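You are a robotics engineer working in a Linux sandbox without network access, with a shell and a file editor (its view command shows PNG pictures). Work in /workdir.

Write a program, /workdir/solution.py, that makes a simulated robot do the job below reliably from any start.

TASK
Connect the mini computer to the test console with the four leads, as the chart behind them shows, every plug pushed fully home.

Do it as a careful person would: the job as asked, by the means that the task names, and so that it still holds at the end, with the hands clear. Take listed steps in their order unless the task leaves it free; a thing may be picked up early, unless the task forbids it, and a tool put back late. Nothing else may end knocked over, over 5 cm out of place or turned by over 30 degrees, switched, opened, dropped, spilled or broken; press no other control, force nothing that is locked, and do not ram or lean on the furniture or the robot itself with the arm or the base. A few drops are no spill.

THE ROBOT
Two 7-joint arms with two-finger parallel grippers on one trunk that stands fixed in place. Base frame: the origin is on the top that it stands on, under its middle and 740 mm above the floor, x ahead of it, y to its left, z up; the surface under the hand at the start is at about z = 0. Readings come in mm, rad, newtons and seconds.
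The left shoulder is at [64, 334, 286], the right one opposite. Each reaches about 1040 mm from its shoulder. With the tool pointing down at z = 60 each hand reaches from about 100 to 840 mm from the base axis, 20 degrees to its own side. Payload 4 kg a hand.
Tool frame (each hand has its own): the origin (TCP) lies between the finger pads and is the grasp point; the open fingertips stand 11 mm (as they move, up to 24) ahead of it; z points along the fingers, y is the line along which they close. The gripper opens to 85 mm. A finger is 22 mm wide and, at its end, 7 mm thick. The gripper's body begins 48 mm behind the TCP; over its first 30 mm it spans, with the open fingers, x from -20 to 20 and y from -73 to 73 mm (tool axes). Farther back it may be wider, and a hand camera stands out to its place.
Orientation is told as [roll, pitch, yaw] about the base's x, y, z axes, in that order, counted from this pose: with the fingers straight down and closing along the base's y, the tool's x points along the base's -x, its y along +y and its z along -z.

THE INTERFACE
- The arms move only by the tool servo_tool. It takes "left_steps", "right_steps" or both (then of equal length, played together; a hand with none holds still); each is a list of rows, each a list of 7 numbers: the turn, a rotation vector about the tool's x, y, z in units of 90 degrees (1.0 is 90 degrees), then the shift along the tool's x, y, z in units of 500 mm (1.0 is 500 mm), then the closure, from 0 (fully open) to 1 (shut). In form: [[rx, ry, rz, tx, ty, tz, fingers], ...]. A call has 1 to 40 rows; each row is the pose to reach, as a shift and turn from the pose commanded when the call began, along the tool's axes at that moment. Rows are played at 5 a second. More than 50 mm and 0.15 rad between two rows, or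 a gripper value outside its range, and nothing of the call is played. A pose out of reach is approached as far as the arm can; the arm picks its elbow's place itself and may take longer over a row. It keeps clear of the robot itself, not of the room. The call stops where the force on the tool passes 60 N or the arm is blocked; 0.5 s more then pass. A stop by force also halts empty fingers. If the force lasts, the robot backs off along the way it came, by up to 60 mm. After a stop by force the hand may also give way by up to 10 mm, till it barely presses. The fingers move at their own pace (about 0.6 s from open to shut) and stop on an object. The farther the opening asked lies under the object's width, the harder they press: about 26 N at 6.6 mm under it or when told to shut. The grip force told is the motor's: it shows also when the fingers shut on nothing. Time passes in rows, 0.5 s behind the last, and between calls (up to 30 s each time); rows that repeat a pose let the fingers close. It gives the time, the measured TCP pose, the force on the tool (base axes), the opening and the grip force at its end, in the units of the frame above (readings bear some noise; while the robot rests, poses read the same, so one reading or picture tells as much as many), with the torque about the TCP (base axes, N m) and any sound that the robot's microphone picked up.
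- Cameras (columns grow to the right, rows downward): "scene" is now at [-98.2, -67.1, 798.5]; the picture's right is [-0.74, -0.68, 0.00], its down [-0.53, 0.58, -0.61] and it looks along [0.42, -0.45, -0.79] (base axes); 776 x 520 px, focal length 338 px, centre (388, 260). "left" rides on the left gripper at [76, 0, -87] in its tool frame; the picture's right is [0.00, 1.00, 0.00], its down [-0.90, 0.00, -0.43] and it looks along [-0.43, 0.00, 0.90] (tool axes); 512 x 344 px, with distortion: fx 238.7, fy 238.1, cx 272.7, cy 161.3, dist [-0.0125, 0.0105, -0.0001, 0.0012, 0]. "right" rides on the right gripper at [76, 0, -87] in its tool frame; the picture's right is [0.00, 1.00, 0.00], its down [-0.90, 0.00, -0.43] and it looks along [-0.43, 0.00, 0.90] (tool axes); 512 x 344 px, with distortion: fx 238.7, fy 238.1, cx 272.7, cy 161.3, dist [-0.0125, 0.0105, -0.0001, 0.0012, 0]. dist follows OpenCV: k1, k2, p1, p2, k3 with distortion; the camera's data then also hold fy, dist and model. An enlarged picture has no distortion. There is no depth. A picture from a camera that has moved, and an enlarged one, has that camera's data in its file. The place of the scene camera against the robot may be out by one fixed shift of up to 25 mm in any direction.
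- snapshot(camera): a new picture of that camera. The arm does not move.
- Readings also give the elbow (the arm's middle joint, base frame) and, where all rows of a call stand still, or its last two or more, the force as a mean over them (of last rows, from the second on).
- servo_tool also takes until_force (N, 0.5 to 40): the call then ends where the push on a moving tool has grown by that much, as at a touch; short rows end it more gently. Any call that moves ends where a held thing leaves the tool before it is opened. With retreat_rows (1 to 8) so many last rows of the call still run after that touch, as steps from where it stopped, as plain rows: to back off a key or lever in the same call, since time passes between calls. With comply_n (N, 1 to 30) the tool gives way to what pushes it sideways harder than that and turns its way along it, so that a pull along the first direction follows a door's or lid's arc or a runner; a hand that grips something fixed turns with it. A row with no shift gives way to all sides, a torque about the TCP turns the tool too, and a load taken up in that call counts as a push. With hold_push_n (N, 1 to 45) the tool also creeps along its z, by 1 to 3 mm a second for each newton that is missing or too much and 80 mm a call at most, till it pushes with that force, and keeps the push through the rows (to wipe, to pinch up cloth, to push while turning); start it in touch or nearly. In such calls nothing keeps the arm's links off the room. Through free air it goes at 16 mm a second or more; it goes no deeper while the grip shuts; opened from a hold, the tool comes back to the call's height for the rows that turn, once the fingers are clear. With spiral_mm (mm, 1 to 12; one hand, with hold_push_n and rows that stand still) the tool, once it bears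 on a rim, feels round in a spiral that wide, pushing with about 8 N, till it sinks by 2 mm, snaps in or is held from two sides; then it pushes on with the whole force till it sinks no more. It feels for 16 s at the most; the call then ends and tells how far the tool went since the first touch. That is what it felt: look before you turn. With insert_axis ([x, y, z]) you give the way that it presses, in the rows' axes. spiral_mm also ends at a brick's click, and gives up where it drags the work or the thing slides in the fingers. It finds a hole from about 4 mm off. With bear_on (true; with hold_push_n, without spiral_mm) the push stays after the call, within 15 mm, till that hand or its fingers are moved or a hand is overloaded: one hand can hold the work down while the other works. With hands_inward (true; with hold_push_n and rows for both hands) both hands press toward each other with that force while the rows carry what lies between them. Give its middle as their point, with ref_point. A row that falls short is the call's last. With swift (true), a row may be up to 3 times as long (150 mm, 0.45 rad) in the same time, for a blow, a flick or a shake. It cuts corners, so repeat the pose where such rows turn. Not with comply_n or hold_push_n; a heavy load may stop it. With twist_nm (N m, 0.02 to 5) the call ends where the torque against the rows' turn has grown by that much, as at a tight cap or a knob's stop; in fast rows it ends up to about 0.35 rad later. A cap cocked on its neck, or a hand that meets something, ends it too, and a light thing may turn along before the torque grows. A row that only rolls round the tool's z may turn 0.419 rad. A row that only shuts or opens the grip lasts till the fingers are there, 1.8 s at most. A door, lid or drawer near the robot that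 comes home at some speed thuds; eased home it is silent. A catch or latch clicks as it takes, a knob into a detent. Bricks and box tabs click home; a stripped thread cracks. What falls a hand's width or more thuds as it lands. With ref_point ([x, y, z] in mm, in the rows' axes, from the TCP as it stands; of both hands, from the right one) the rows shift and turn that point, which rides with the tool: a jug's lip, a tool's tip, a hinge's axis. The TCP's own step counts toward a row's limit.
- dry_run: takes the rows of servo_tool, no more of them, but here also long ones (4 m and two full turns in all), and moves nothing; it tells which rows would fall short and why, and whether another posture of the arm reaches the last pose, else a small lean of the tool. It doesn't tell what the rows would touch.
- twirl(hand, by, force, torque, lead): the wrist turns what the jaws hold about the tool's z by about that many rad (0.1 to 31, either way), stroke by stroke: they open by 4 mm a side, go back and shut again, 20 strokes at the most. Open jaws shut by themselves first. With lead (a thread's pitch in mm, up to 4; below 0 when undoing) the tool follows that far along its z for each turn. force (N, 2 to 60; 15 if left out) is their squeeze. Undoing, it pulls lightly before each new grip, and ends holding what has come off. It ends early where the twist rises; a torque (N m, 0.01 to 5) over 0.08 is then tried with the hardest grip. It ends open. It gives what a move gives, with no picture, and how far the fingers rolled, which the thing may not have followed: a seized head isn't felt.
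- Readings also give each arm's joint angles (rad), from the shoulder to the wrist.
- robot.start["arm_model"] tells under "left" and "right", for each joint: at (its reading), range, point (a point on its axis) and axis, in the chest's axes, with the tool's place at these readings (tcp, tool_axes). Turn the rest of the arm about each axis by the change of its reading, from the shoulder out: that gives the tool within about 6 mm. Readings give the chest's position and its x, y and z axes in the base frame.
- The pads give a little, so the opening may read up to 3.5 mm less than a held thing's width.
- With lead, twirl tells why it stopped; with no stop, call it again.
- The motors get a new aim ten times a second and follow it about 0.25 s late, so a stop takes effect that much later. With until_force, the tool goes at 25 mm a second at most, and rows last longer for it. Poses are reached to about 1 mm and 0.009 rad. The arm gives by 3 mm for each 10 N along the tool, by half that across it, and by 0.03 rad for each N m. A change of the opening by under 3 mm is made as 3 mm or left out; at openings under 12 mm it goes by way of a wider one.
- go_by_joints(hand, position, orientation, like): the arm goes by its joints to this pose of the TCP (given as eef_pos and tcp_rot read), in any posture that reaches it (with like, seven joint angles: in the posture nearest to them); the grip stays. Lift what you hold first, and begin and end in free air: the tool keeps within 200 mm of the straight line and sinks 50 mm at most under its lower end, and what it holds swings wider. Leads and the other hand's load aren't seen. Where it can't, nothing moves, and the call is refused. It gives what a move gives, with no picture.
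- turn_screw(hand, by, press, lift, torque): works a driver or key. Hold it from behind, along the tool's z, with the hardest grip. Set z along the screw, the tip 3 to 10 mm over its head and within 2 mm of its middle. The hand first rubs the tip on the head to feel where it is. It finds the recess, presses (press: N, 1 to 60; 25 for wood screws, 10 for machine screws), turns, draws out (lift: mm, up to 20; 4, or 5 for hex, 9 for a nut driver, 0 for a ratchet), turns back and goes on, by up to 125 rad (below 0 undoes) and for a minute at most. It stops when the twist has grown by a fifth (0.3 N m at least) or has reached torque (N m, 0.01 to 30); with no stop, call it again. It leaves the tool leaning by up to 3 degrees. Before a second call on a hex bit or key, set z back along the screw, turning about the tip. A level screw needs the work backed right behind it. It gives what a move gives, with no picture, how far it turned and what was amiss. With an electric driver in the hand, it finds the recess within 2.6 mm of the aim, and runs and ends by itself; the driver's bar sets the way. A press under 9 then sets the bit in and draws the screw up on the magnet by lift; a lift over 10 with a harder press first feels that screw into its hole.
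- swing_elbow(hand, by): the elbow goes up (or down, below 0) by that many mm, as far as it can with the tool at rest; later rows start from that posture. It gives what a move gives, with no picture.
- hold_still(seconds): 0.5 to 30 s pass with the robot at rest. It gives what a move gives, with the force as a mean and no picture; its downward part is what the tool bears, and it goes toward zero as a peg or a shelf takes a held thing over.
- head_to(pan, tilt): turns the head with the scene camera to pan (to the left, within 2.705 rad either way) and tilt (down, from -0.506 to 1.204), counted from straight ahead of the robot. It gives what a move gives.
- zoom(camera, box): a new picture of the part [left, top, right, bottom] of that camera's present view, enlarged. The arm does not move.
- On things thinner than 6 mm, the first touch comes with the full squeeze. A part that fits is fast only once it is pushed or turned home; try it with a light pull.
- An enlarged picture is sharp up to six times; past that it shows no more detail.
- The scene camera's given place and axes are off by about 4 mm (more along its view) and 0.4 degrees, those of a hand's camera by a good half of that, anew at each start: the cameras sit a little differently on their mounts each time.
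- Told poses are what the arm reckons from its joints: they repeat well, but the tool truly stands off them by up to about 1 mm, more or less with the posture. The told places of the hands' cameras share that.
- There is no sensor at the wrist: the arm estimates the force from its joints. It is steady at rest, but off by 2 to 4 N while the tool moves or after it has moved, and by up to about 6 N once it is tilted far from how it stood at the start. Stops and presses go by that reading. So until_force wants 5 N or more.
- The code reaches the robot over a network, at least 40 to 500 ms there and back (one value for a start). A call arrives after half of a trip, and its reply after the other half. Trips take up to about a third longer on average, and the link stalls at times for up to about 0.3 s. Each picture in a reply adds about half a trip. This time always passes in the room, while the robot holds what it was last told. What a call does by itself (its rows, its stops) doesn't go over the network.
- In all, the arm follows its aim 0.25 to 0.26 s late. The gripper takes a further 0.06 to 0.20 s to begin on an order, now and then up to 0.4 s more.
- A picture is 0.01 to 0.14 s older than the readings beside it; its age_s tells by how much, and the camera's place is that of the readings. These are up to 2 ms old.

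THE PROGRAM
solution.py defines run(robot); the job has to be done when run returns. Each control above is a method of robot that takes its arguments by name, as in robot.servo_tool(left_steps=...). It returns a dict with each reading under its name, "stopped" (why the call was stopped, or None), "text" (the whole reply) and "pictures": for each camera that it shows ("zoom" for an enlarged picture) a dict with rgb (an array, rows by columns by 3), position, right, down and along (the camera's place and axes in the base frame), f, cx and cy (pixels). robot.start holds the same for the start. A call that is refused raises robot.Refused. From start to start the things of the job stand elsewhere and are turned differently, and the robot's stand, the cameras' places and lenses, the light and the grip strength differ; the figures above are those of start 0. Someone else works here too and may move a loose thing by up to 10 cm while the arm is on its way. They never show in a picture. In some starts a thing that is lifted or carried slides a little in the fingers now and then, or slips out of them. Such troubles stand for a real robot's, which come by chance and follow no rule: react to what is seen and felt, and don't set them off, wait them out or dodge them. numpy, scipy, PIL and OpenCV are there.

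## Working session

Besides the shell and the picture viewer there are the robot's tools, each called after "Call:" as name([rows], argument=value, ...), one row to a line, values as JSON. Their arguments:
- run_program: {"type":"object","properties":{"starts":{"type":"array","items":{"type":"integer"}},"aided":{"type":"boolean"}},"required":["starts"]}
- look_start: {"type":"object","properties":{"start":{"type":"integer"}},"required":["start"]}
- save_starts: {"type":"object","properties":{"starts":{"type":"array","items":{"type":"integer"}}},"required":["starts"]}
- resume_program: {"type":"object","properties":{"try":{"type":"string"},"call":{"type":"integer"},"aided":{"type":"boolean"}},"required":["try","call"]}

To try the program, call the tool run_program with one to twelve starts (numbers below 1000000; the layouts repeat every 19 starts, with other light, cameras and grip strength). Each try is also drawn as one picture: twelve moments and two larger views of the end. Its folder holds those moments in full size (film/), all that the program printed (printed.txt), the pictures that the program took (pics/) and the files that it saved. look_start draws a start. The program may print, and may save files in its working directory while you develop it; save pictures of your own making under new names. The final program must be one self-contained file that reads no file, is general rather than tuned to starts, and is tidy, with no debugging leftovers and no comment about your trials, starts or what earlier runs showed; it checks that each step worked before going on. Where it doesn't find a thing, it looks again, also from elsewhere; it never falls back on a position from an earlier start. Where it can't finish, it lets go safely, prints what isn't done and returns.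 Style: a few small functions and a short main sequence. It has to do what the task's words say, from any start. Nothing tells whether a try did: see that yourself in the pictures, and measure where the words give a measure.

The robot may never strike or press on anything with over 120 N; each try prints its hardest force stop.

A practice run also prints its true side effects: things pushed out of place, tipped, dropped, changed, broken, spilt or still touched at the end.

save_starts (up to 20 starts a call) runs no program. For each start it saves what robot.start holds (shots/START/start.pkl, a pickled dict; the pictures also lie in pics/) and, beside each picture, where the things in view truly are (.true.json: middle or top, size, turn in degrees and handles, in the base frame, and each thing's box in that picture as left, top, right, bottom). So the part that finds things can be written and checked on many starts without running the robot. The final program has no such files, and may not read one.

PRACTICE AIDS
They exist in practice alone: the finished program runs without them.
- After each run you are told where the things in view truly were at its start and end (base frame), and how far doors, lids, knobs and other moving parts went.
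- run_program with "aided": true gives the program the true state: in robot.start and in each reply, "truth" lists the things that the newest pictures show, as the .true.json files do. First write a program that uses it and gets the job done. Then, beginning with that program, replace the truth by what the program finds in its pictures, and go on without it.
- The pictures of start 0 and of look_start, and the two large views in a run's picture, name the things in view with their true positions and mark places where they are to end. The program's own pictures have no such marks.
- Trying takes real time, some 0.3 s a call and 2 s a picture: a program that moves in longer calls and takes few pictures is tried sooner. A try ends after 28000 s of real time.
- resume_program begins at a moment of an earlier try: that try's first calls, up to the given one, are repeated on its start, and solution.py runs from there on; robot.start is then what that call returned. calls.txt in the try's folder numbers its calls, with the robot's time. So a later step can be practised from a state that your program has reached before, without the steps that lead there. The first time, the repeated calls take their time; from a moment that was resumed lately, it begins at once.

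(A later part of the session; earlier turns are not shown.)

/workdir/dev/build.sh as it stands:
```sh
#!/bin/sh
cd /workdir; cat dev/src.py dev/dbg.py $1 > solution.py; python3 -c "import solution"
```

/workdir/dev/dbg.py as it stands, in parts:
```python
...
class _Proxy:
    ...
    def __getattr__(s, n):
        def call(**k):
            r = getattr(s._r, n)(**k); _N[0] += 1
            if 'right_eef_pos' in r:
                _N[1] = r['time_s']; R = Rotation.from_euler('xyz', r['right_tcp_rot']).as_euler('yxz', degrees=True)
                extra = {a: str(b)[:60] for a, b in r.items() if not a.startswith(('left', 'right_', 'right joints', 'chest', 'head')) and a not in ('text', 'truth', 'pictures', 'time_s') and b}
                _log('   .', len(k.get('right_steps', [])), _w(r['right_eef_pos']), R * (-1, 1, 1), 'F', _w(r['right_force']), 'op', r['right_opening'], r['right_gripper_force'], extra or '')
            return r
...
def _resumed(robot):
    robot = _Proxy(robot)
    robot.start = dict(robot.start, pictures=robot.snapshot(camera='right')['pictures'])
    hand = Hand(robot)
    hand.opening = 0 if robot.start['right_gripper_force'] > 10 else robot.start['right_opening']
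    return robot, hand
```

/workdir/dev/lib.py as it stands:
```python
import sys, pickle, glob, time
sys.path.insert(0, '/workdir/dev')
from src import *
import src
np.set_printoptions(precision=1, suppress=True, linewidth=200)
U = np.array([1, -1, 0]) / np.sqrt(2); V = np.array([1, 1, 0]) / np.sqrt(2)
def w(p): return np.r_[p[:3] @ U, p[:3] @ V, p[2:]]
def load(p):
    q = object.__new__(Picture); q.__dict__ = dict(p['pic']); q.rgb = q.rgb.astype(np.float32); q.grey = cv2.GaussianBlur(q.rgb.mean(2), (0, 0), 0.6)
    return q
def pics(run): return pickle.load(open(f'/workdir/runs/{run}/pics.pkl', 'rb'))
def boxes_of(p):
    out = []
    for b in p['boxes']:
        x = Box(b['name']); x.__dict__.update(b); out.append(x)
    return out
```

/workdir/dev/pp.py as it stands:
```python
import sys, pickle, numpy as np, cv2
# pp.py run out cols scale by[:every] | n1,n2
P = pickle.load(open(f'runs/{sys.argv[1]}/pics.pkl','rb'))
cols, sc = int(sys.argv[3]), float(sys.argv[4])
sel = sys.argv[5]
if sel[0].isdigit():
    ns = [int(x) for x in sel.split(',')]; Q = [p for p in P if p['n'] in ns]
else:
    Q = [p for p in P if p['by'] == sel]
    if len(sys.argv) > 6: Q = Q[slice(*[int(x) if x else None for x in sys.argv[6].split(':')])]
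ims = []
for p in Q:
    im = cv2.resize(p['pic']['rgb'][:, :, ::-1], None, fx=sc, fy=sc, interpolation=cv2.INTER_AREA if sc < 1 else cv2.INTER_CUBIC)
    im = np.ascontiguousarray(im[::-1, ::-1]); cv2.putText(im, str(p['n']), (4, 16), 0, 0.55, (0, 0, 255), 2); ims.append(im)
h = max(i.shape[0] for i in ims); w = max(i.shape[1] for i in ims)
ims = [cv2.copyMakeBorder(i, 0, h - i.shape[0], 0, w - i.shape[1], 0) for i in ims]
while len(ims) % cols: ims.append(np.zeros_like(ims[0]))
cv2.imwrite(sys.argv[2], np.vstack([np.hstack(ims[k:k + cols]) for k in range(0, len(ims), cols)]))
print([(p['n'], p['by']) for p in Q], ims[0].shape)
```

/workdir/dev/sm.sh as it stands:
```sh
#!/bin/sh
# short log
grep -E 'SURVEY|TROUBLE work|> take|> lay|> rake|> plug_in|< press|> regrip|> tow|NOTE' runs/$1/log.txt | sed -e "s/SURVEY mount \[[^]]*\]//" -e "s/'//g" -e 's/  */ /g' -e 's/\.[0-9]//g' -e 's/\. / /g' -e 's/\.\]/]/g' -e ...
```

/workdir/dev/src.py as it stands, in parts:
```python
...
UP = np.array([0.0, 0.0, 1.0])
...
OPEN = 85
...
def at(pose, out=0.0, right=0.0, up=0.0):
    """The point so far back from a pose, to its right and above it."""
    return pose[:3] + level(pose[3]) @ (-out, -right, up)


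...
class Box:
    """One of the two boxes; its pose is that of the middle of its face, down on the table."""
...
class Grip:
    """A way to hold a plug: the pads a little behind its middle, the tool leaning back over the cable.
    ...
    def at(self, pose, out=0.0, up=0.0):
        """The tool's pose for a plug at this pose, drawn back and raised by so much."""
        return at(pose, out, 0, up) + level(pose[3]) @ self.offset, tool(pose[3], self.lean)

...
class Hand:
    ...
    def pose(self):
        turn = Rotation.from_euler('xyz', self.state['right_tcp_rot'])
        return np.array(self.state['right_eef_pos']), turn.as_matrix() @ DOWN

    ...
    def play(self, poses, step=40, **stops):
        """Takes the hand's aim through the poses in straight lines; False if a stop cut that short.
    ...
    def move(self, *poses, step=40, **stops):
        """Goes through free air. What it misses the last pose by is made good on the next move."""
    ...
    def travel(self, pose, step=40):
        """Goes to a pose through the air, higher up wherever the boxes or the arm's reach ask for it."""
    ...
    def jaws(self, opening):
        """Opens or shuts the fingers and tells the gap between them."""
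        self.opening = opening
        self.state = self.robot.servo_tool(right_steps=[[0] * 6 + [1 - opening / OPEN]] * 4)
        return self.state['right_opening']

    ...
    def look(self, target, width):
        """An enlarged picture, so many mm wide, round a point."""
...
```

```bash
cd /workdir && for s in 38 45; do echo == $s; sh dev/sm.sh 017_start$s; done
```

```text
== 38
[54 76s] {white: [[-161 -44 4 132], [182 -40 4 320]], black: [[-172 -114 5 128], [ 169 -141 5 311]], blue: [[-179 -188 6 131 ], [ 163 -189 6 319]], red: [[-166 -234 5 132], [ 177 -246 5 313 ]]}
[54 76s] > rake [729 -21 4 320] console
[67 101s] {white: [[-161 -45 4 130], [183 -75 4 310]], black: [[-172 -114 5 129], [ 169 -141 5 311]], blue: [[-179 -188 6 130], [ 163 -189 6 318]], red: [[-166 -234 5 132], [ 177 -246 5 313]]}
[67 101s] > take Grip(white,22,5/5) [730 -56 4 310]
[76 119s] > plug_in console
[83 135s] < press True 
[92 144s] {white: [[-127 -67 4 101]], black: [[-172 -114 5 130], [ 169 -141 5 311]], blue: [[-179 -189 6 131], [ 163 -190 6 319]], red: [[-166 -234 5 131], [ 177 -247 5 313]]}
[92 144s] > take Grip(white,20,5/5) [419 -48 4 101]
[101 162s] > plug_in computer
[101 162s] > regrip computer
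[101 162s] > lay_down [508 -51 4 76 ]
[110 177s] > plug_in computer
[117 192s] < press True 
[136 220s] {black: [[-172 -122 5 130], [ 169 -148 5 311]], blue: [[-179 -196 6 129], [ 163 -197 6 318]], red: [[-166 -242 5 132], [ 177 -254 5 314]]}
[136 220s] > take Grip(black,14,5/5) [ 716 -122 5 311]
[145 238s] > plug_in console
[152 251s] < press True 
[161 259s] {black: [[-195 -117 5 99]], blue: [[-179 -196 6 130], [ 163 -196 6 319]], red: [[-166 -242 5 132], [ 177 -254 5 313]]}
[161 259s] > tow black computer 0
[168 276s] !! the lead is not in the fingers
[176 284s] {black: [[-204 -125 5 110]], blue: [[-179 -196 6 130], [ 163 -197 6 318]], red: [[-166 -242 5 132], [ 177 -254 5 313]]}
[176 284s] > take Grip(black,38,5/5) [343 -98 5 110]
[185 302s] > plug_in computer
[185 302s] > regrip computer
[185 302s] > lay_down [579 -62 5 106]
[194 320s] > plug_in computer
[201 330s] !! the hand did not reach its place
[203 332s] > lay_down [449 -56 5 61]
[214 348s] {black: [[-99 -79 5 64]], blue: [[-179 -196 6 132 ], [ 163 -197 6 319]], red: [[-166 -242 5 132], [ 177 -254 5 313]]}
[214 348s] > tow black computer 1
[221 365s] !! the lead is not in the fingers
[229 374s] {black: [[-99 -81 5 66]], blue: [[-179 -196 6 130], [ 163 -197 6 315]], red: [[-166 -242 5 131], [ 177 -254 5 314]]}
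[229 374s] > take Grip(black,-16,5/5) [447 -54 5 66]
[239 394s] > plug_in computer
[244 401s] !! the hand did not reach its place
[246 403s] > lay_down [419 -47 5 61]
[258 418s] {black: [[-118 -69 5 65]], blue: [[-179 -196 6 130], [ 163 -197 6 320]], red: [[-165 -242 5 131], [ 177 -254 5 313]]}
[258 418s] > take Grip(black,-16,5/5) [429 -43 5 65]
[264 432s] !! the hand did not reach its place
[272 441s] {black: [[-118 -69 5 65]], blue: [[-179 -197 6 130], [ 163 -197 6 319 ]], red: [[-166 -242 5 132 ], [ 177 -254 5 313]]}
[272 441s] > take Grip(blue,22,5/5) [ 710 -171 6 319 ]
[281 460s] > plug_in console
[288 472s] < press True 
[297 481s] {black: [[-117 -69 5 65]], blue: [[-151 -194 6 138]], red: [[-165 -242 5 132], [ 177 -254 5 312]]}
[297 481s] > take Grip(blue,24,5/5) [ 395 -167 6 138]
[306 499s] > plug_in computer
[313 512s] < press True 
[322 521s] {black: [[-117 -70 5 64]], red: [[-166 -242 5 132], [ 177 -254 5 313]]}
[322 521s] > take Grip(red,8,5/5) [ 724 -228 5 313]
[331 539s] > plug_in console
[339 554s] < press True 
[356 570s] {black: [[-117 -69 5 65]], red: [[-164 -238 5 156]]}
[356 570s] > take Grip(red,28,5/5) [ 383 -212 5 156]
[365 589s] > plug_in computer
[365 589s] > regrip computer
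[365 589s] > lay_down [ 564 -193 5 136]
[373 607s] !! the lead is not in the fingers
[389 624s] {black: [[-117 -70 5 64]], }
[389 624s] > tow red computer 0
[400 647s] !! the hand did not reach its place
[416 662s] {black: [[-117 -70 5 65]], red: [[ -99 -208 5 122]]}
[416 662s] > tow red computer 1
[425 683s] > lay_down [ 503 -184 2 126]
[443 702s] {black: [[-117 -70 5 65]], red: [[ -89 -226 5 130]]}
[443 702s] > take Grip(red,14,5/5) [ 457 -200 5 130]
[452 721s] > plug_in computer
[452 721s] > regrip computer
[452 721s] > lay_down [ 564 -193 5 136]
[460 738s] !! the lead is not in the fingers
[476 754s] {black: [[-117 -69 5 65]], }
[476 754s] > tow red computer 2
[487 776s] !! the hand did not reach its place
[503 792s] {black: [[-117 -70 5 65]], red: [[-138 -187 5 121]]}
[503 792s] > tow black computer 2
[514 817s] > lay_down [ 500 -104 2 126]
[532 837s] {black: [[-164 -24 5 257 ]], red: [[-126 -210 5 126]]}
[532 837s] > rake [382 1 5 257 ] computer
[553 868s] {black: [[-166 -21 5 256 ]], red: [[-126 -210 5 126]]}
[553 868s] > rake [380 4 5 256 ] computer
[574 899s] {black: [[-167 -22 5 254]], red: [[-126 -210 5 127]]}
[574 899s] > tow black computer 4
[581 917s] !! the lead is not in the fingers
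[597 932s] {black: [[-153 -38 5 72]], red: [[-127 -210 5 126]]}
[597 932s] > tow red computer 2
[606 953s] > lay_down [ 502 -106 2 127]
[624 973s] {black: [[-151 -39 5 75]], red: [[-102 -143 5 103 ]]}
[624 973s] > take Grip(red,16,5/5) [ 445 -117 5 103 ]
[633 990s] > plug_in computer
[633 990s] > regrip computer
[633 990s] > lay_down [ 566 -193 5 137]
[641 1007s] !! the lead is not in the fingers
[657 1023s] {black: [[-151 -38 5 75]], red: [[ -79 -263 5 154]]}
[657 1023s] > take Grip(red,14,5/5) [ 468 -237 5 154]
[666 1042s] > plug_in computer
[666 1042s] > regrip computer
[666 1042s] > lay_down [ 566 -193 5 137]
[674 1058s] !! the lead is not in the fingers
[690 1074s] {black: [[-151 -38 5 74]], }
[690 1074s] > tow red computer 4
[701 1097s] !! the hand did not reach its place
[717 1113s] {black: [[-151 -39 5 75]], red: [[ -76 -257 5 141 ]]}
== 45
[54 74s] {white: [[-180 -41 4 128], [161 -65 4 315]], black: [[-164 -129 5 133], [ 178 -122 5 320]], blue: [[-186 -168 6 129], [ 156 -177 6 319]], red: [[-164 -228 5 136], [ 177 -216 5 318]]}
[54 74s] > rake [753 -90 4 315] console
[67 98s] {white: [[-180 -41 4 129], [ 159 -102 4 294]], black: [[-164 -129 5 133], [ 178 -121 5 319]], blue: [[-185 -169 6 130], [ 156 -177 6 321]], red: [[-164 -228 5 136], [ 177 -216 5 318]]}
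[67 98s] > take Grip(white,22,5/2) [ 750 -127 4 294]
[76 117s] > plug_in console
[83 137s] < press True 
[102 164s] {white: [[-139 -75 4 104]], black: [[-166 -133 5 133], [ 176 -127 5 319]], blue: [[-187 -173 6 129], [ 154 -181 6 319]], red: [[-166 -232 5 136 ], [ 175 -220 5 319]]}
[102 164s] > take Grip(white,14,5/5) [453 -96 4 104]
[111 182s] > plug_in computer
[118 198s] < press True 
[127 207s] {black: [[-166 -133 5 132], [ 176 -127 5 319]], blue: [[-187 -172 6 129], [ 154 -181 6 318]], red: [[-166 -232 5 136], [ 175 -220 5 318]]}
[127 207s] > take Grip(black,14,5/5) [ 770 -148 5 319]
[136 226s] > plug_in console
[143 239s] < press True 
[152 248s] {black: [[-191 -135 5 103 ]], blue: [[-196 -175 6 110], [ 137 -186 6 335]], red: [[-168 -234 5 128], [ 175 -220 5 319]]}
[152 248s] > take Grip(black,26,5/5) [ 401 -155 5 103 ]
[161 266s] > plug_in computer
[161 266s] > regrip computer
[161 266s] > lay_down [ 519 -118 5 73]
[170 282s] > plug_in computer
[177 295s] < press True 
[186 304s] {blue: [[-195 -176 6 110 ], [ 138 -187 6 336]], red: [[-168 -234 5 128], [ 176 -220 5 320]]}
[186 304s] > take Grip(blue,22,5/5) [ 731 -207 6 336]
[195 322s] > plug_in console
[202 334s] < press True 
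[211 343s] {blue: [[-164 -178 6 135]], red: [[-168 -234 5 128], [ 176 -220 5 320]]}
[211 343s] > take Grip(blue,18,2/5) [ 428 -198 6 135]
[220 361s] > plug_in computer
[227 374s] < press True 
[236 384s] {red: [[-168 -234 5 128], [ 176 -220 5 319 ]]}
[236 384s] > take Grip(red,14,5/5) [ 769 -241 5 319 ]
[245 402s] > plug_in console
[252 416s] < press True 
```

```bash
cd /workdir && tail -n 42 runs/017_start45/log.txt | cut -c1-190; echo; awk -F'[][ ]' '$2>=186 && $2<=203' runs/017_start38/log.txt | cut -c1-190; echo;  awk -F'[][ ]' '$2>=365 && $2<=374' runs/017_start38/log.txt | cut -c1-190
```

```text
[283 450s] < fit_face (0.42,[697.4 -22.3   0.5  41.5])  [697.6 -22.    0.   42. ] 
[283 450s] < fit_face (0.38,[557.2 -15.9  -0.9  44.6])  [562.3 -16.4   0.   45. ] 
[283 450s] < fit_face (0.42,[697.6 -22.3   0.6  41.5])  [697.5 -22.    0.   40.5] 
[283 450s] < fit_face (0.22,[835.4 -45.3   1.   29.8])  [825.5 -42.4   0.   30. ] 
[283 450s] < fit_face (0.42,[697.4 -22.6   1.   41.5])  [697.6 -22.    0.   42. ] 
[283 450s] < fit_face (0.31,[557.2 -15.7  -1.1  44.5])  [562.3 -16.4   0.   45. ] 
[283 450s] < fit_face (0.42,[697.5 -22.4   0.8  41.5])  [697.5 -22.    0.   40.5] 
[283 450s] < fit_face (0.20,[834.9 -47.7   6.3  32.4])  [825.5 -42.4   0.   30. ] 
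[284 454s]    . 6 [ 515.5 -345.8  342.3] [ 6.  -0.3 44.9] F [ 0.5  0.1 -0.7] op 85.2 0.0 
[285 455s]    . 4 [ 515.8 -345.6  342.3] [ 6.  -0.2 45. ] F [ 0.3  0.1 -0.6] op 85.2 0.0 
[287 455s] < fit_face (0.48,[483.  -17.8   0.9  44.9])  [472.9 -17.7   0.   46.5] 
[287 455s] < fit_face (0.15,[384.5 -50.2   5.5  67.7])  [373.5 -42.9   0.   70.5] 
[287 455s] < fit_face (0.52,[492.8 -17.5   0.6  45. ])  [502.8 -17.4   0.   45. ] 
[287 455s] < fit_face (0.30,[698.  -21.4  -1.7  40.9])  [696.9 -23.7   0.   42. ] 
[287 455s] < fit_face (0.43,[482.9 -16.3  -0.5  44.8])  [472.9 -17.7   0.   46.5] 
[287 455s] < fit_face (0.14,[385.2 -51.9   5.   69.8])  [373.5 -42.9   0.   70.5] 
[287 455s] < fit_face (0.47,[492.7 -17.4   0.5  44.9])  [502.8 -17.4   0.   45. ] 
[287 455s] < fit_face (0.31,[698.2 -20.7  -2.4  40.7])  [696.9 -23.7   0.   42. ] 
[288 459s]    . 7 [ 445.3 -169.5  341.9] [6.  0.  4.9] F [1.2 0.2 1.8] op 85.2 0.0 
[289 460s]    . 4 [ 445.3 -169.9  342. ] [6.1 0.1 5. ] F [1.3 0.4 1.6] op 85.2 0.0 
[291 460s] < fit_face (0.19,[493.2 -24.6  -3.8  30. ])  [502.7 -27.8   0.   35. ] 
[291 460s] < fit_face (0.14,[439.8 107.   19.6  19. ])  [451.9 119.4   0.   26. ] 
[291 460s] < fit_face (0.27,[553.9 -17.8   1.   44.6])  [568.4 -27.2   0.   35. ] 
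[291 460s] < fit_face (0.12,[840.2 -57.9  -6.7  -2.6])  [840.5 -57.7   0.   -2.5] 
[291 460s] < fit_face (0.14,[518.9  -9.8 -22.5  33.8])  [502.7 -27.8   0.   35. ] 
[291 460s] < fit_face (0.24,[445.4 123.   19.1  33.8])  [451.9 119.4   0.   26. ] 
[291 460s] < fit_face (0.26,[560.3 -11.   -0.7  39.9])  [568.4 -27.2   0.   35. ] 
[291 460s] < fit_face (0.10,[836.7 -59.1  -3.8  -2.2])  [840.5 -57.7   0.   -2.5] 
[292 463s]    . 3 [ 524.4 -172.3  341.5] [6.  0.2 5. ] F [0.9 1.2 0.5] op 85.2 0.1 
[293 464s]    . 4 [ 524.2 -172.   341.5] [6.1 0.1 5. ] F [1.  1.1 0.6] op 85.2 0.0 
[295 464s] < fit_face (0.25,[479.5 112.   -0.7  44.7])  [474.6 108.    0.   35. ] 
[295 464s] < fit_face (0.21,[588.6 -17.8   1.2  43.2])  [577.7 -30.    0.   35. ] 
[295 464s] < fit_face (0.12,[704.8   4.4   5.3  15.8])  [709.5   8.5   0.   14. ] 
[295 464s] < fit_face (0.10,[625.7 -70.  -22.8   0.1])  [608.1 -69.9   0.    2. ] 
[295 464s] < fit_face (0.14,[478.5 101.   -9.8  35.2])  [474.6 108.    0.   35. ] 
[295 464s] < fit_face (0.22,[587.3 -24.7  13.2  42.8])  [577.7 -30.    0.   35. ] 
[295 464s] < fit_face (0.14,[696.1   1.3  12.7  16.2])  [709.5   8.5   0.   14. ] 
[295 464s] < fit_face (0.16,[624.9 -73.6  -9.4   3.4])  [608.1 -69.9   0.    2. ] 
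[296 470s]    . 5 [ 374.1 -171.6  342.3] [ 6.3 -0.1  5. ] F [1.6 0.  0.4] op 85.2 0.1 {'right hand out of reach, approached as far as the arm can': "row 4 (row 4: the arm would meet the robo
[297 470s]    . 2 [ 373.8 -171.8  342.4] [6.1 0.1 5. ] F [ 1.7 -0.1  0.3] op 85.2 0.1 {'right hand out of reach, approached as far as the arm can': "row 1 (row 1: the arm would meet the robo
[298 471s]    . 2 [ 373.8 -171.8  342.4] [6.1 0.1 5. ] F [ 1.7 -0.   0.4] op 85.2 0.2 {'right hand out of reach, approached as far as the arm can': "row 1 (row 1: the arm would meet the robo
[298 471s] ! TROUBLE find_boxes the hand did not reach its place

[186 306s]    . 13 [596.8 -70.3  71. ] [ 37.9  -0.1 106.7] F [-0.4 -0.8  2.4] op 10.8 31.8 
[187 309s]    . 11 [595.9 -70.8  26.8] [ 38.   -0.1 106.7] F [-0.3 -1.8  5.8] op 10.8 31.2 
[188 311s]    . 4 [595.9 -70.7  26.9] [ 37.9  -0.1 106.7] F [ 0.3 -1.7  1.9] op 15.9 0.0 
[189 314s]    . 12 [582.5 -63.6  28.2] [-11.8   0.1 107. ] F [ 2.7 -1.7 -0.2] op 15.9 0.3 
[190 316s]    . 3 [582.7 -64.1  25.7] [-11.8   0.1 106.9] F [ 2.4 -1.4  8. ] op 15.9 0.0 
[191 317s]    . 2 [582.  -64.1  27. ] [-11.8   0.2 107. ] F [ 2.8 -0.5 -0.7] op 15.9 0.5 
[192 319s]    . 4 [582.2 -63.8  27. ] [-11.8   0.1 107. ] F [ 3.5 -0.2 -0.3] op 10.8 32.1 
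[193 320s]    . 6 [582.7 -63.6  82.3] [-11.8   0.1 107. ] F [3.2 0.5 0.3] op 10.8 31.9 
[194 320s] > plug_in  computer
[195 325s]    . 17 [378.3 -77.6 131.3] [-12.    0.   48.6] F [ 2.3  1.  -0.5] op 11.2 31.7 
[197 327s]    . 5 [377.7 -24.3  86.7] [-11.7   0.1  48.6] F [ 1.3 -0.4 -0.6] op 11.2 31.7 
[198 327s] < fit_face (0.41,[443.9  25.6   1.   48.5])  [443.   23.5   0.8  48.4] 
[199 328s]    . 5 [377.7 -24.3  86.8] [-11.8   0.1  48.6] F [ 1.3 -0.4 -0.6] op 11.2 31.5 {'right hand out of reach, approached as far as the arm can': 'row 1 (row 1: joint 1, 7 at its end (
[200 329s]    . 5 [378.3 -23.5  81.2] [-11.6   0.6  48.6] F [ 2.5  0.6 -0.1] op 11.2 31.8 {'right hand out of reach, approached as far as the arm can': 'row 2 (row 2: joint 1, 7 at its end (
[201 330s]    . 5 [379.2 -23.8  76.7] [-11.5   1.1  48.6] F [ 3.5 -0.9 -0.3] op 11.2 32.2 {'right hand out of reach, approached as far as the arm can': 'row 2 (row 2: joint 1, 7 at its end (
[201 330s] ! TROUBLE plug_in the hand did not reach its place
[201 330s] ! TROUBLE work_on the hand did not reach its place
[201 330s] > let_go   computer
[202 331s]    . 3 [379.5 -33.4  76.4] [-11.4   1.1  48.6] F [ 3.3  1.1 -1.6] op 11.2 32.2 
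[203 332s]    . 3 [379.1 -33.2  90. ] [-11.4   1.1  48.6] F [ 3.7  2.4 -0.5] op 10.8 31.8 
[203 332s] > lay_down  [449.6 -56.5   5.5  61.8]

[365 589s] > plug_in  computer
[365 589s] > regrip   computer
[365 589s] > lay_down  [ 564.  -193.1    5.5  136.8]
[366 593s]    . 11 [ 579.8 -192.6   71.9] [ 28.2  -0.1 136.7] F [0.6 0.3 1.7] op 20.0 31.6 
[367 596s]    . 11 [ 579.  -192.4   27.1] [ 28.2  -0.2 136.8] F [0.1 0.7 2.6] op 20.0 31.4 
[368 598s]    . 4 [ 579.3 -192.2   26.6] [ 28.2  -0.1 136.8] F [-0.7  0.1  0.2] op 24.8 0.0 
[369 601s]    . 7 [ 567.7 -192.4   28.4] [ -7.7   0.2 136.7] F [ 2.8  1.  -0.3] op 24.8 0.1 
[370 602s]    . 3 [ 567.8 -192.5   24.9] [ -7.7   0.1 136.7] F [2.5 0.  7.4] op 24.8 0.1 
[371 604s]    . 2 [ 567.7 -192.3   27. ] [ -8.1   0.2 136.7] F [ 4.  -0.2  1. ] op 24.8 0.0 
[372 605s]    . 4 [ 567.7 -192.3   27. ] [ -8.1   0.3 136.7] F [ 3.7 -0.5  0.8] op 3.2 31.7 
[373 607s]    . 6 [ 566.9 -192.8   82. ] [ -7.9  -0.2 136.6] F [1.3 0.7 0.2] op 3.2 32.1 
[373 607s] ! TROUBLE regrip the lead is not in the fingers
[373 607s] ! TROUBLE work_on the lead is not in the fingers
[373 607s] > let_go   computer
[374 609s]    . 4 [ 567.  -192.8   81.8] [ -7.9  -0.2 136.7] F [1.3 0.8 0.4] op 12.0 0.0 
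```

```bash
cd /workdir && python3 - <<'E'
import pickle,glob,numpy as np
np.set_printoptions(precision=3,suppress=True,linewidth=200)
s=pickle.load(open(sorted(glob.glob('shots/*/start.pkl'))[0],'rb'))
m=s['arm_model']['right']
print(m if not isinstance(m,dict) else '\n'.join(f'{k}: {v}' for k,v in m.items()))
print([k for k in s])
E
ls runs/017_start38 | head; sed -n 197,203p runs/017_start38/calls.txt | cut -c1-300; grep -h -o "out of reach[^}]*" runs/01[07]_*/log.txt | sed 's/row [0-9]*//g' | sort | uniq -c;  awk -F'[][ ]' '$2>=165 && $2<=168' runs/017_start38/log.txt | cut -c1-190
```

```text
at: [-0.15149, 0.08412, 0.44733, 1.5228, -0.03683, 1.54165, -2.54399]
range: [[-3.05433, 3.05433], [-2.19911, 2.19911], [-3.05433, 3.05433], [0.03491, 2.53073], [-3.05433, 3.05433], [-2.04204, 2.04204], [-3.05433, 3.05433]]
point: [[60.0, -330.0, -128.3], [59.2, -335.3, 0.0], [75.7, -344.3, 209.7], [96.7, -341.7, 419.1], [272.4, -453.8, 413.1], [360.0, -513.3, 410.1], [360.3, -513.3, 242.7]]
axis: [[0.0, 0.0, 1.0], [0.151, 0.9885, 0.0], [-0.083, 0.0127, -0.9965], [0.5623, 0.8261, -0.0363], [-0.8258, 0.5633, 0.0278], [0.5635, 0.8261, 0.0005], [-0.0013, 0.0003, 1.0]]
slides: [False, False, False, False, False, False, False]
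tcp: [360.5, -513.3, 100.6]
tool_axes: [[-1.0, 0.0011, -0.0013], [0.0011, 1.0, -0.0003], [0.0013, -0.0003, -1.0]]
['stopped', 'text', 'time_s', 'left_eef_pos', 'left_tcp_rot', 'left_force', 'left_moment', 'left_opening', 'left_gripper_force', 'left_joint angles', 'left_elbow', 'right_eef_pos', 'right_tcp_rot', 'right_force', 'right_moment', 'right_opening', 'right_gripper_force', 'right_joint angles', 'right_elbow', 'chest position', 'chest axes', 'head pan, tilt', 'pictures', 'arm_model']
calls.txt
film
film.png
log.txt
pics
pics.pkl
printed.txt
solution.py
197 326.6 s servo_tool
198 326.8 s zoom
199 327.7 s servo_tool
200 328.9 s servo_tool
201 330.0 s servo_tool
202 331.3 s servo_tool
203 332.5 s servo_tool
      6 out of reach, approached as far as the arm can': " (: the arm would meet the robot's body; short by "
     11 out of reach, approached as far as the arm can': ' (: joint 1, 7 at its end (1 is at the shoulder); '
      2 out of reach, approached as far as the arm can': ' (: joint 3, 7 at its end (1 is at the shoulder)'
     10 out of reach, approached as far as the arm can': ' (: joint 3, 7 at its end (1 is at the shoulder); '
[165 272s]    . 5 [ 374.5 -107.6   25.5] [ 38.    0.1 100.5] F [ 0.5 -2.6  7.9] op 19.2 0.4 
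[166 273s]    . 2 [ 374.3 -107.6   27.5] [ 38.    0.  100.5] F [-0.1 -0.7  1.2] op 18.8 0.0 
[167 274s]    . 4 [ 374.3 -107.6   27.5] [ 38.    0.  100.5] F [-0.2 -0.8  1.2] op 10.8 32.0 
[168 276s]    . 6 [ 374.2 -106.9   81.7] [ 38.    0.  100.5] F [1.1 1.6 0.8] op 10.8 31.4 
[168 276s] ! TROUBLE tow the lead is not in the fingers
[168 276s] ! TROUBLE work_on the lead is not in the fingers
[168 276s] > let_go   computer
```

```bash
cd /workdir && python3 dev/pp.py 017_start38 /tmp/a.png 4 0.42 survey 2:14 >/dev/null; python3 - <<'E'
import sys; sys.path.insert(0,'dev')
from lib import *
print([(p['n'],p['by']) for p in pics('017_start38') if 340<p['n']<470])
E
```

```text
[(345, '<genexpr>'), (346, '<genexpr>'), (349, 'spot_boxes'), (350, 'spot_boxes'), (353, 'spot_boxes'), (354, 'spot_boxes'), (355, 'survey'), (356, 'survey'), (359, 'take'), (365, 'measure_hold'), (378, '<genexpr>'), (379, '<genexpr>'), (382, 'spot_boxes'), (383, 'spot_boxes'), (386, 'spot_boxes'), (387, 'spot_boxes'), (388, 'survey'), (389, 'survey'), (405, '<genexpr>'), (406, '<genexpr>'), (409, 'spot_boxes'), (410, 'spot_boxes'), (413, 'spot_boxes'), (414, 'spot_boxes'), (415, 'survey'), (416, 'survey'), (432, '<genexpr>'), (433, '<genexpr>'), (436, 'spot_boxes'), (437, 'spot_boxes'), (440, 'spot_boxes'), (441, 'spot_boxes'), (442, 'survey'), (443, 'survey'), (446, 'take'), (452, 'measure_hold'), (465, '<genexpr>'), (466, '<genexpr>'), (469, 'spot_boxes')]
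```

```bash
cd /workdir && cat dev/x1.py; python3 dev/pp.py 017_start38 /tmp/a.png 4 0.45 355,356,388,389,415,416,442,443; python3 dev/pp.py 017_start45 /tmp/b.png 7 0.4 measure_hold 0:14
```

```text
def run(robot):
    robot, hand = _resumed(robot)
    ahead = level(45.2)[:, 0]
    p0, R0 = hand.aim
    nose = p0 + 36 * ahead - 22 * UP
    shots = []
    def pic(name):
        place, axes = hand.pose()
        cv2.imwrite(name + '.png', hand.look(place + axes @ (0, 0, 18), 40).rgb[::-1, ::-1, ::-1])
    pic('before')
    hand.shift(9 * ahead, 4)
    axis = hand.aim[1].T @ ahead
    hand.state = r = robot.servo_tool(right_steps=[[0] * 6 + [1]] * 5, hold_push_n=40, spiral_mm=4, insert_axis=axis.tolist(), ref_point=(R0.T @ (nose - p0)).tolist())
    hand.aim = hand.pose()
    print(r['text'][r['text'].index('head pan'):].split('\n', 1)[1])
    pic('after')
    print('\n'.join(l[:110] for l in _LOG))
[(355, 'survey'), (356, 'survey'), (388, 'survey'), (389, 'survey'), (415, 'survey'), (416, 'survey'), (442, 'survey'), (443, 'survey')] (156, 230, 3)
[(76, 'measure_hold'), (78, 'measure_hold'), (111, 'measure_hold'), (113, 'measure_hold'), (136, 'measure_hold'), (138, 'measure_hold'), (161, 'measure_hold'), (170, 'measure_hold'), (172, 'measure_hold'), (195, 'measure_hold'), (197, 'measure_hold'), (220, 'measure_hold'), (222, 'measure_hold'), (245, 'measure_hold')] (138, 205, 3)
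```

View /tmp/a.png

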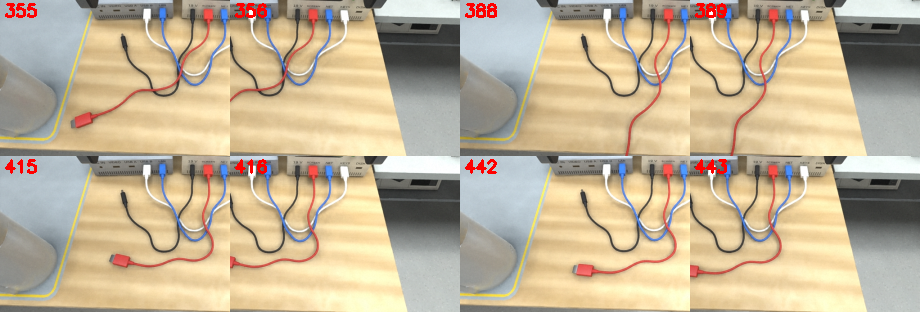

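```bash
cd /workdir && python3 - <<'E'
s=open('dev/dbg.py').read()
s=s.replace("r['right_gripper_force'], extra or '')","r['right_gripper_force'], 'q', np.degrees(r['right_joint angles']).astype(int)[[0, 1, 2, 4, 6]], extra or '')")
s+='''def _restore(robot, run, n):
    robot, hand = _resumed(robot)
    p = [p for p in pickle.load(open(f'/workdir/runs/{run}/pics.pkl', 'rb')) if p['n'] <= n][-1]
    boxes = []
    for b in p['boxes']:
        boxes.append(Box(b['name'])); boxes[-1].__dict__.update(b)
    hand.boxes, hand.mount = boxes, p['mount']
    if p['holding']:
        hand.holding = object.__new__(Grip); hand.holding.__dict__.update(p['holding'])
    return robot, hand, boxes
def _pose(u, v, z, yaw): return np.r_[u * _U + v * _V + z * UP, yaw]
def _shot(hand, width=110):
    place, axes = hand.pose()
    return hand.look(place + axes @ (-5, 0, 19), width)
def _save():
    open('log.txt', 'w').write('\\n'.join(_LOG) + '\\n'); pickle.dump(_PICS, open('pics.pkl', 'wb'))
'''
open('dev/dbg.py','w').write(s)
E
cat > dev/x2.py <<'E'

def run(robot):
    robot, hand, boxes = _restore(robot, '017_start38', 365)
    try:
        old = hand.holding
        place = _pose(564, -193, 5.5, 136.8)
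        hand.travel(old.at(place, up=45), 20)
        _shot(hand, 300)
        hand.play([old.at(place, up=-1)], 5, until_force=8)
        _shot(hand)
        hand.jaws(25)
        _shot(hand)
        for lean in (20, 10, 0, -8):
            hand.play([Grip('red', lean).at(place, up=1.5)], 4, until_force=12)
            _shot(hand)
        _shot(hand, 300)
    finally:
        _save()
E
sh dev/build.sh dev/x2.py
```

```text
(no output)
```

Call:
resume_program(try="017_start38", call=365)

```text
start 38: the program ran to its end; ended at 605 s after 16 calls; force stops 0; side effects: video lead is still touched; picture: runs/018_start38/film.png
truly, at the start (base frame, mm): black power lead middle [312.0, -459.0, 3.0]; black plug middle [195.0, -327.0, 6.0], turned 40.0 degrees; black plug middle [424.0, -596.0, 6.0], turned -140.0 degrees; red video lead middle [237.0, -544.0, 3.0]; red plug middle [355.0, -676.0, 6.0], turned -137.0 degrees; white usb lead middle [379.0, -409.0, 3.0]; white plug middle [251.0, -289.0, 5.0], turned 46.0 degrees; white plug middle [503.0, -536.0, 5.0], turned -134.0 degrees; blue network lead middle [264.0, -499.0, 3.0]; blue plug middle [387.0, -628.0, 6.0], turned -135.0 degrees; teal staff t-shirt middle [350.0, 19.0, 56.0], its own corners (two of the hem, then the upper outer ends) [[269.0, -25.0, 6.0], [316.0, -4.0, 5.0], [323.0, -91.0, 19.0], [337.0, -64.0, 5.0]], the middle of its top edge [374.0, 48.0, 100.0], 10% lying open; test console middle [527.0, -393.0, 56.0], turned -45.0 degrees; white washing tub middle [350.0, 21.0, 40.0], turned -45.0 degrees; mini computer middle [364.0, -260.0, 30.0], turned -44.0 degrees
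truly, at the end (base frame, mm): black power lead middle [301.0, -441.0, 11.0]; black plug middle [276.0, -328.0, 6.0], turned -25.0 degrees; black plug middle [426.0, -396.0, 36.0], turned -45.0 degrees; red video lead middle [362.0, -539.0, 13.0]; red plug middle [235.0, -524.0, 6.0], turned 48.0 degrees; red plug middle [451.0, -420.0, 36.0], turned -45.0 degrees; white usb lead middle [368.0, -459.0, 20.0]; white plug middle [351.0, -325.0, 36.0], turned -42.0 degrees; white plug middle [500.0, -470.0, 36.0], turned -45.0 degrees; blue network lead middle [360.0, -466.0, 21.0]; blue plug middle [379.0, -347.0, 36.0], turned -42.0 degrees; blue plug middle [477.0, -444.0, 36.0], turned -45.0 degrees; test console middle [528.0, -392.0, 56.0], turned -45.0 degrees; mini computer middle [375.0, -246.0, 30.0], turned -42.0 degrees; teal staff t-shirt middle [350.0, 19.0, 56.0], its own corners (two of the hem, then the upper outer ends) [[269.0, -25.0, 6.0], [316.0, -4.0, 5.0], [323.0, -91.0, 19.0], [337.0, -64.0, 5.0]], the middle of its top edge [374.0, 48.0, 100.0], 10% lying open; white washing tub middle [350.0, 21.0, 40.0], turned -45.0 degrees
```

```bash
cd /workdir && python3 dev/pp.py 018_start38 /tmp/a.png 4 0.5 _shot; cat runs/018_start38/log.txt | cut -c1-150
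```

```text
[(3, '_shot'), (5, '_shot'), (7, '_shot'), (9, '_shot'), (11, '_shot'), (13, '_shot'), (15, '_shot'), (16, '_shot')] (173, 256, 3)
[2 592s]    . 11 [ 578.8 -191.4   72.4] [ 28.2  -0.2 136.8] F [0.6 0.2 1.4] op 20.0 31.8 q [109 -46 144  24 -21] 
[4 596s]    . 11 [ 578.8 -192.5   27. ] [ 27.8  -0.1 136.8] F [ 0.8 -0.6  3.4] op 20.0 31.4 q [110 -50 147  27 -23] 
[6 597s]    . 4 [ 578.8 -192.8   26.3] [ 27.8  -0.1 136.8] F [ 0.5 -0.5  0.3] op 24.8 0.6 q [110 -51 147  27 -23] 
[8 599s]    . 3 [ 576.7 -192.8   29.1] [ 20.   -0.2 136.9] F [-0.1  0.4  0.1] op 24.8 0.1 q [109 -45 146  30 -25] 
[10 600s]    . 3 [ 572.  -192.8   28.4] [ 10.1  -0.1 136.9] F [-0.2  1.3  0.6] op 24.8 0.0 q [109 -39 150  34 -29] 
[12 602s]    . 3 [ 568.1 -192.6   26.7] [ -0.1  -0.2 137. ] F [ 2.1 -0.3  1.1] op 24.8 0.0 q [114 -33 159  44 -37] 
[14 605s]    . 3 [ 567.5 -192.5   27.7] [ -8.   -0.3 136.8] F [ 3.3 -0.4 -0.3] op 24.8 0.1 q [ 90 -46 123  96 -91] 
```

View /tmp/a.png

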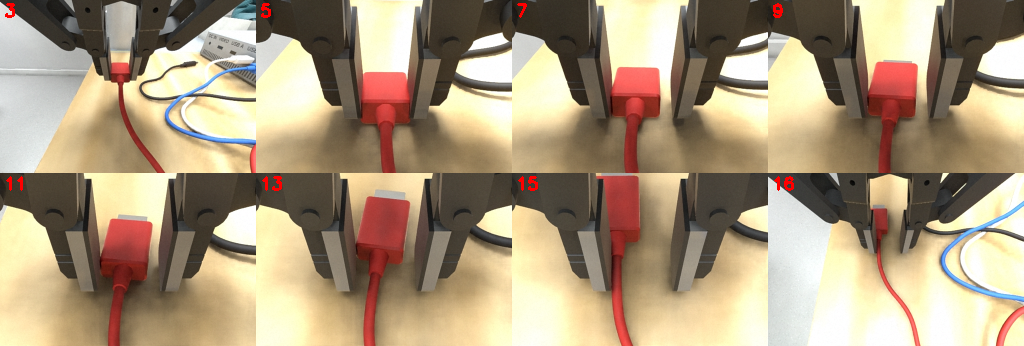

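```bash
cd /workdir && cat > dev/x2.py <<'E'

def run(robot):
    robot, hand, boxes = _restore(robot, '017_start38', 365)
    try:
        old, new = hand.holding, Grip('red', -4)
        place = _pose(564, -193, 5.5, 136.8)
        _shot(hand, 72)
        hand.travel(new.at(place, up=45), 20)
        for up in (14, 8, 4, 0, -3, -6):
            hand.play([new.at(place, up=up)], 3)
            _shot(hand, 72)
        hand.move(new.at(place, up=0), step=4)
        _shot(hand, 72)
        hand.state = robot.servo_tool(right_steps=[[0] * 6 + [1 - 24 / OPEN]] + [[0] * 6 + [1]] * 3)
        _shot(hand, 72)
        hand.move(new.at(place, up=50), step=12)
        _shot(hand, 72)
    finally:
        _save()
E
sh dev/build.sh dev/x2.py
```

```text
(no output)
```

Call:
resume_program(try="017_start38", call=365)

```text
start 38: the program ran to its end; ended at 609 s after 21 calls; force stops 0; side effects: video lead a is still touched; picture: runs/019_start38/film.png
truly, at the start (base frame, mm): black power lead middle [312.0, -459.0, 3.0]; black plug middle [195.0, -327.0, 6.0], turned 40.0 degrees; black plug middle [424.0, -596.0, 6.0], turned -140.0 degrees; red video lead middle [237.0, -544.0, 3.0]; red plug middle [355.0, -676.0, 6.0], turned -137.0 degrees; white usb lead middle [379.0, -409.0, 3.0]; white plug middle [251.0, -289.0, 5.0], turned 46.0 degrees; white plug middle [503.0, -536.0, 5.0], turned -134.0 degrees; blue network lead middle [264.0, -499.0, 3.0]; blue plug middle [387.0, -628.0, 6.0], turned -135.0 degrees; teal staff t-shirt middle [350.0, 19.0, 56.0], its own corners (two of the hem, then the upper outer ends) [[269.0, -25.0, 6.0], [316.0, -4.0, 5.0], [323.0, -91.0, 19.0], [337.0, -64.0, 5.0]], the middle of its top edge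 [374.0, 48.0, 100.0], 10% lying open; test console middle [527.0, -393.0, 56.0], turned -45.0 degrees; white washing tub middle [350.0, 21.0, 40.0], turned -45.0 degrees; mini computer middle [364.0, -260.0, 30.0], turned -44.0 degrees
truly, at the end (base frame, mm): black power lead middle [301.0, -441.0, 11.0]; black plug middle [276.0, -328.0, 6.0], turned -25.0 degrees; black plug middle [426.0, -396.0, 36.0], turned -45.0 degrees; red video lead middle [374.0, -542.0, 29.0]; red plug middle [257.0, -529.0, 55.0], turned 47.0 degrees; red plug middle [451.0, -420.0, 36.0], turned -45.0 degrees; white usb lead middle [368.0, -459.0, 20.0]; white plug middle [351.0, -325.0, 36.0], turned -42.0 degrees; white plug middle [500.0, -470.0, 36.0], turned -45.0 degrees; blue network lead middle [360.0, -466.0, 22.0]; blue plug middle [379.0, -347.0, 36.0], turned -42.0 degrees; blue plug middle [477.0, -444.0, 36.0], turned -45.0 degrees; test console middle [528.0, -392.0, 56.0], turned -45.0 degrees; mini computer middle [375.0, -246.0, 30.0], turned -42.0 degrees; teal staff t-shirt middle [350.0, 19.0, 56.0], its own corners (two of the hem, then the upper outer ends) [[269.0, -25.0, 6.0], [316.0, -4.0, 5.0], [323.0, -91.0, 19.0], [337.0, -64.0, 5.0]], the middle of its top edge [374.0, 48.0, 100.0], 10% lying open; white washing tub middle [350.0, 21.0, 40.0], turned -45.0 degrees
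```

```bash
cd /workdir && python3 dev/pp.py 019_start38 /tmp/a.png 5 0.45 _shot; cat runs/019_start38/log.txt | cut -c1-150
```

```text
[(2, '_shot'), (5, '_shot'), (7, '_shot'), (9, '_shot'), (11, '_shot'), (13, '_shot'), (15, '_shot'), (17, '_shot'), (19, '_shot'), (21, '_shot')] (156, 230, 3)
[3 593s]    . 10 [ 567.8 -192.5   71. ] [ -4.2  -0.2 136.8] F [1.7 0.1 0.3] op 20.0 32.1 q [104 -25 148  40 -34] 
[4 596s]    . 12 [ 567.2 -192.6   39.7] [ -4.1  -0.2 136.9] F [ 3.1 -1.  -0.7] op 20.0 32.0 q [114 -30 161  48 -41] 
[6 597s]    . 4 [ 568.4 -193.1   37.5] [ -4.1  -0.1 137. ] F [ 2.5 -2.4 11.4] op 20.0 31.5 q [115 -30 162  49 -42] 
[8 599s]    . 3 [ 569.4 -192.7   35.4] [ -4.3   0.  137. ] F [ 2.7 -2.1 17. ] op 20.0 32.1 q [116 -30 163  50 -42] 
[10 600s]    . 3 [ 571.  -192.8   31.8] [ -4.3   0.  137. ] F [ 4.5 -0.3 19.1] op 20.0 32.0 q [117 -31 165  50 -43] 
[12 601s]    . 3 [ 571.3 -192.5   28.9] [ -4.4   0.  137. ] F [ 5.9 -0.8 18.2] op 20.0 31.7 q [119 -31 166  51 -44] 
[14 603s]    . 3 [ 571.3 -192.5   25.7] [ -4.3   0.  137. ] F [ 4.6 -1.3 17.1] op 20.0 32.0 q [120 -32 168  51 -44] 
[16 604s]    . 3 [ 567.5 -193.    25.4] [ -3.9  -0.1 136.9] F [ 1.  -0.1  0.5] op 20.0 31.9 q [119 -32 167  51 -44] 
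[18 606s]    . 4 [ 567.5 -193.    25.5] [ -3.9  -0.1 136.9] F [ 1.8 -0.6  0.5] op 20.0 32.0 q [119 -32 167  51 -44] 
[20 608s]    . 6 [ 567.4 -192.3   75.6] [ -3.9  -0.1 136.9] F [ 2.  -0.7  1. ] op 20.0 32.5 q [104 -24 147  37 -32] 
```

View /tmp/a.png

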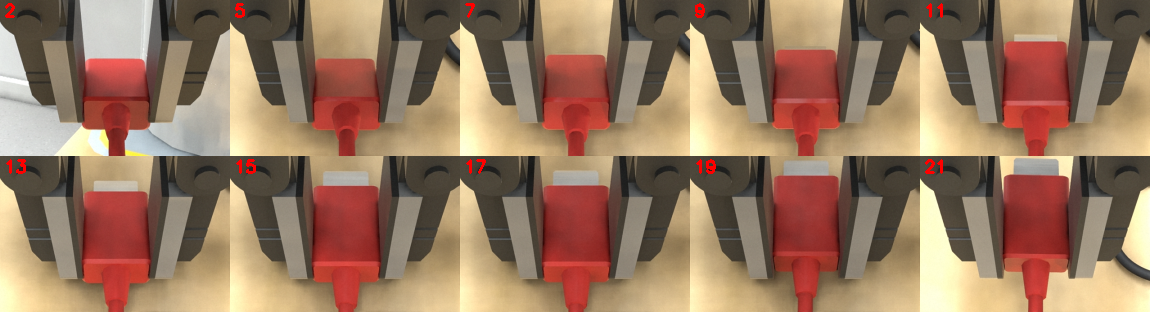

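```bash
cd /workdir && sh dev/sm.sh 017_start42 | sed -n '1,12p;22,60p' | cut -c1-170; echo; sh dev/sm.sh 017_start50 | grep -v '{' | cut -c1-150
```

```text
[55 91s] {white: [[-189 -57 4 132], [153 -47 4 321]], black: [[-163 -204 5 117], [ 150 -122 5 348]], blue: [[-167 -155 6 128], [ 176 -183 6 318]], red: [[-158 -238 5 135]
[55 91s] > rake [748 -69 4 321] console
[68 120s] {white: [[-190 -56 4 132], [153 -88 4 312]], black: [[-163 -204 5 118], [ 150 -122 5 346]], blue: [[-167 -155 6 130], [ 176 -183 6 317 ]], red: [[-159 -238 5 13
[68 120s] > take Grip(white,22,5/2) [ 748 -111 4 312]
[77 143s] > plug_in console
[84 160s] < press True 
[93 170s] {white: [[-126 -97 4 106]], black: [[-164 -206 5 117 ], [ 149 -124 5 347]], blue: [[-168 -158 6 129], [ 176 -185 6 316]], red: [[-159 -240 5 135], [ 183 -234 5 
[93 170s] > take Grip(white,14,5/5) [ 470 -117 4 106]
[102 192s] > plug_in computer
[109 221s] < press False 
[111 223s] > regrip computer
[111 223s] > lay_down [477 -91 4 90]
[182 361s] > regrip computer
[182 361s] > lay_down [ 517 -109 5 75]
[191 379s] > plug_in computer
[198 393s] < press True 
[207 404s] {blue: [[-169 -159 6 129], [ 174 -187 6 317]], red: [[-163 -243 5 128], [ 179 -236 5 322]]}
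[207 404s] > take Grip(blue,22,5/5) [ 771 -205 6 317]
[216 427s] > plug_in console
[223 442s] < press True 
[232 453s] {blue: [[-164 -159 6 128]], red: [[-163 -243 5 128], [ 179 -236 5 322]]}
[232 453s] > take Grip(blue,16,5/5) [ 432 -178 6 128]
[241 475s] > plug_in computer
[248 490s] < press True 
[257 500s] {red: [[-163 -243 5 129], [ 179 -236 5 323]]}
[257 500s] > take Grip(red,14,5/5) [ 776 -254 5 323]
[266 522s] > plug_in console
[266 522s] > regrip console
[266 522s] !! the socket cannot be reached
[268 526s] > lay_down [ 725 -128 5 14]
[279 544s] {red: [[-160 -243 5 131], [ 129 -109 5 373]]}
[279 544s] > take Grip(red,14,5/5) [ 726 -127 5 373]
[288 564s] > plug_in console
[288 564s] > regrip console
[288 564s] !! the socket cannot be reached
[290 568s] > lay_down [ 735 -119 5 14]
[301 585s] {red: [[-159 -242 5 139], [141 -99 5 367]]}
[301 585s] > tow red console 1
[310 609s] > lay_down [ 645 -228 2 -35]
[320 624s] {red: [[-255 -264 5 142], [ 79 -202 5 328]]}
[320 624s] > take Grip(red,6,5/5) [ 676 -220 5 328]
[329 646s] > plug_in console
[336 662s] < press True 

[54 78s] > take Grip(white,22,5/5) [ 779 -117 4 326 ]
[63 98s] > plug_in console
[70 116s] < press True 
[79 125s] > take Grip(white,14,5/5) [ 450 -100 4 116]
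[82 134s] !! the plug is not where it was
[90 143s] > take Grip(white,14,5/5) [ 450 -100 4 115]
[93 152s] !! the plug is not where it was
[101 161s] > tow white computer 1
[110 184s] > lay_down [ 545 -229 2 125]
[120 197s] > take Grip(white,-4,2/5) [ 519 -205 4 379]
[125 211s] !! the fingers came down on something
[133 219s] > take Grip(white,-4,2/5) [ 518 -205 4 379]
[138 233s] !! the fingers came down on something
[146 241s] > take Grip(black,14,5/2) [ 655 -170 5 396]
[155 259s] > plug_in console
[162 273s] < press True 
[171 283s] > take Grip(black,14,2/5) [ 458 -234 5 118]
[180 302s] > plug_in computer
[180 302s] > regrip computer
[180 302s] > lay_down [ 515 -108 5 75]
[189 319s] > plug_in computer
[196 333s] < press True 
[205 342s] > take Grip(blue,22,5/2) [ 758 -193 6 319]
[215 364s] > plug_in console
[222 380s] < press True 
[231 389s] > take Grip(blue,16,5/5) [ 432 -183 6 130]
[240 409s] > plug_in computer
[247 423s] < press True 
[256 433s] > take Grip(red,14,5/5) [ 777 -261 5 316]
[265 452s] > plug_in console
[265 452s] > regrip console
[265 452s] !! the socket cannot be reached
[267 455s] > lay_down [ 725 -109 5 15]
[278 472s] > take Grip(red,14,5/5) [ 726 -108 5 373]
[287 491s] > plug_in console
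[287 491s] > regrip console
[287 491s] !! the socket cannot be reached
[289 494s] > lay_down [ 735 -128 5 15]
[300 509s] > tow red console 1
[307 527s] !! the lead is not in the fingers
[315 536s] > take Grip(red,14,5/5) [ 744 -121 5 364 ]
[324 554s] > plug_in console
[324 554s] > regrip console
[324 554s] !! the socket cannot be reached
[326 557s] > lay_down [ 735 -138 5 15 ]
[337 573s] > take Grip(red,10,2/5) [ 737 -136 5 368 ]
[346 592s] > plug_in console
[353 610s] < press True 
[362 619s] > take Grip(red,14,5/5) [ 458 -268 5 150]
[371 640s] > plug_in computer
[371 640s] > regrip computer
[371 640s] > lay_down [505 -89 5 75]
[380 657s] > plug_in computer
[387 674s] < press True 
[396 684s] > tow white computer 2
[405 705s] > lay_down [ 545 -148 2 125]
[415 718s] > take Grip(white,14,2/2) [ 517 -142 4 125 ]
[418 727s] !! the plug is not where it was
[426 736s] > take Grip(white,14,2/2) [ 517 -142 4 125 ]
[429 745s] !! the plug is not where it was
[437 754s] > tow white computer 4
[442 768s] !! the fingers came down on something
```

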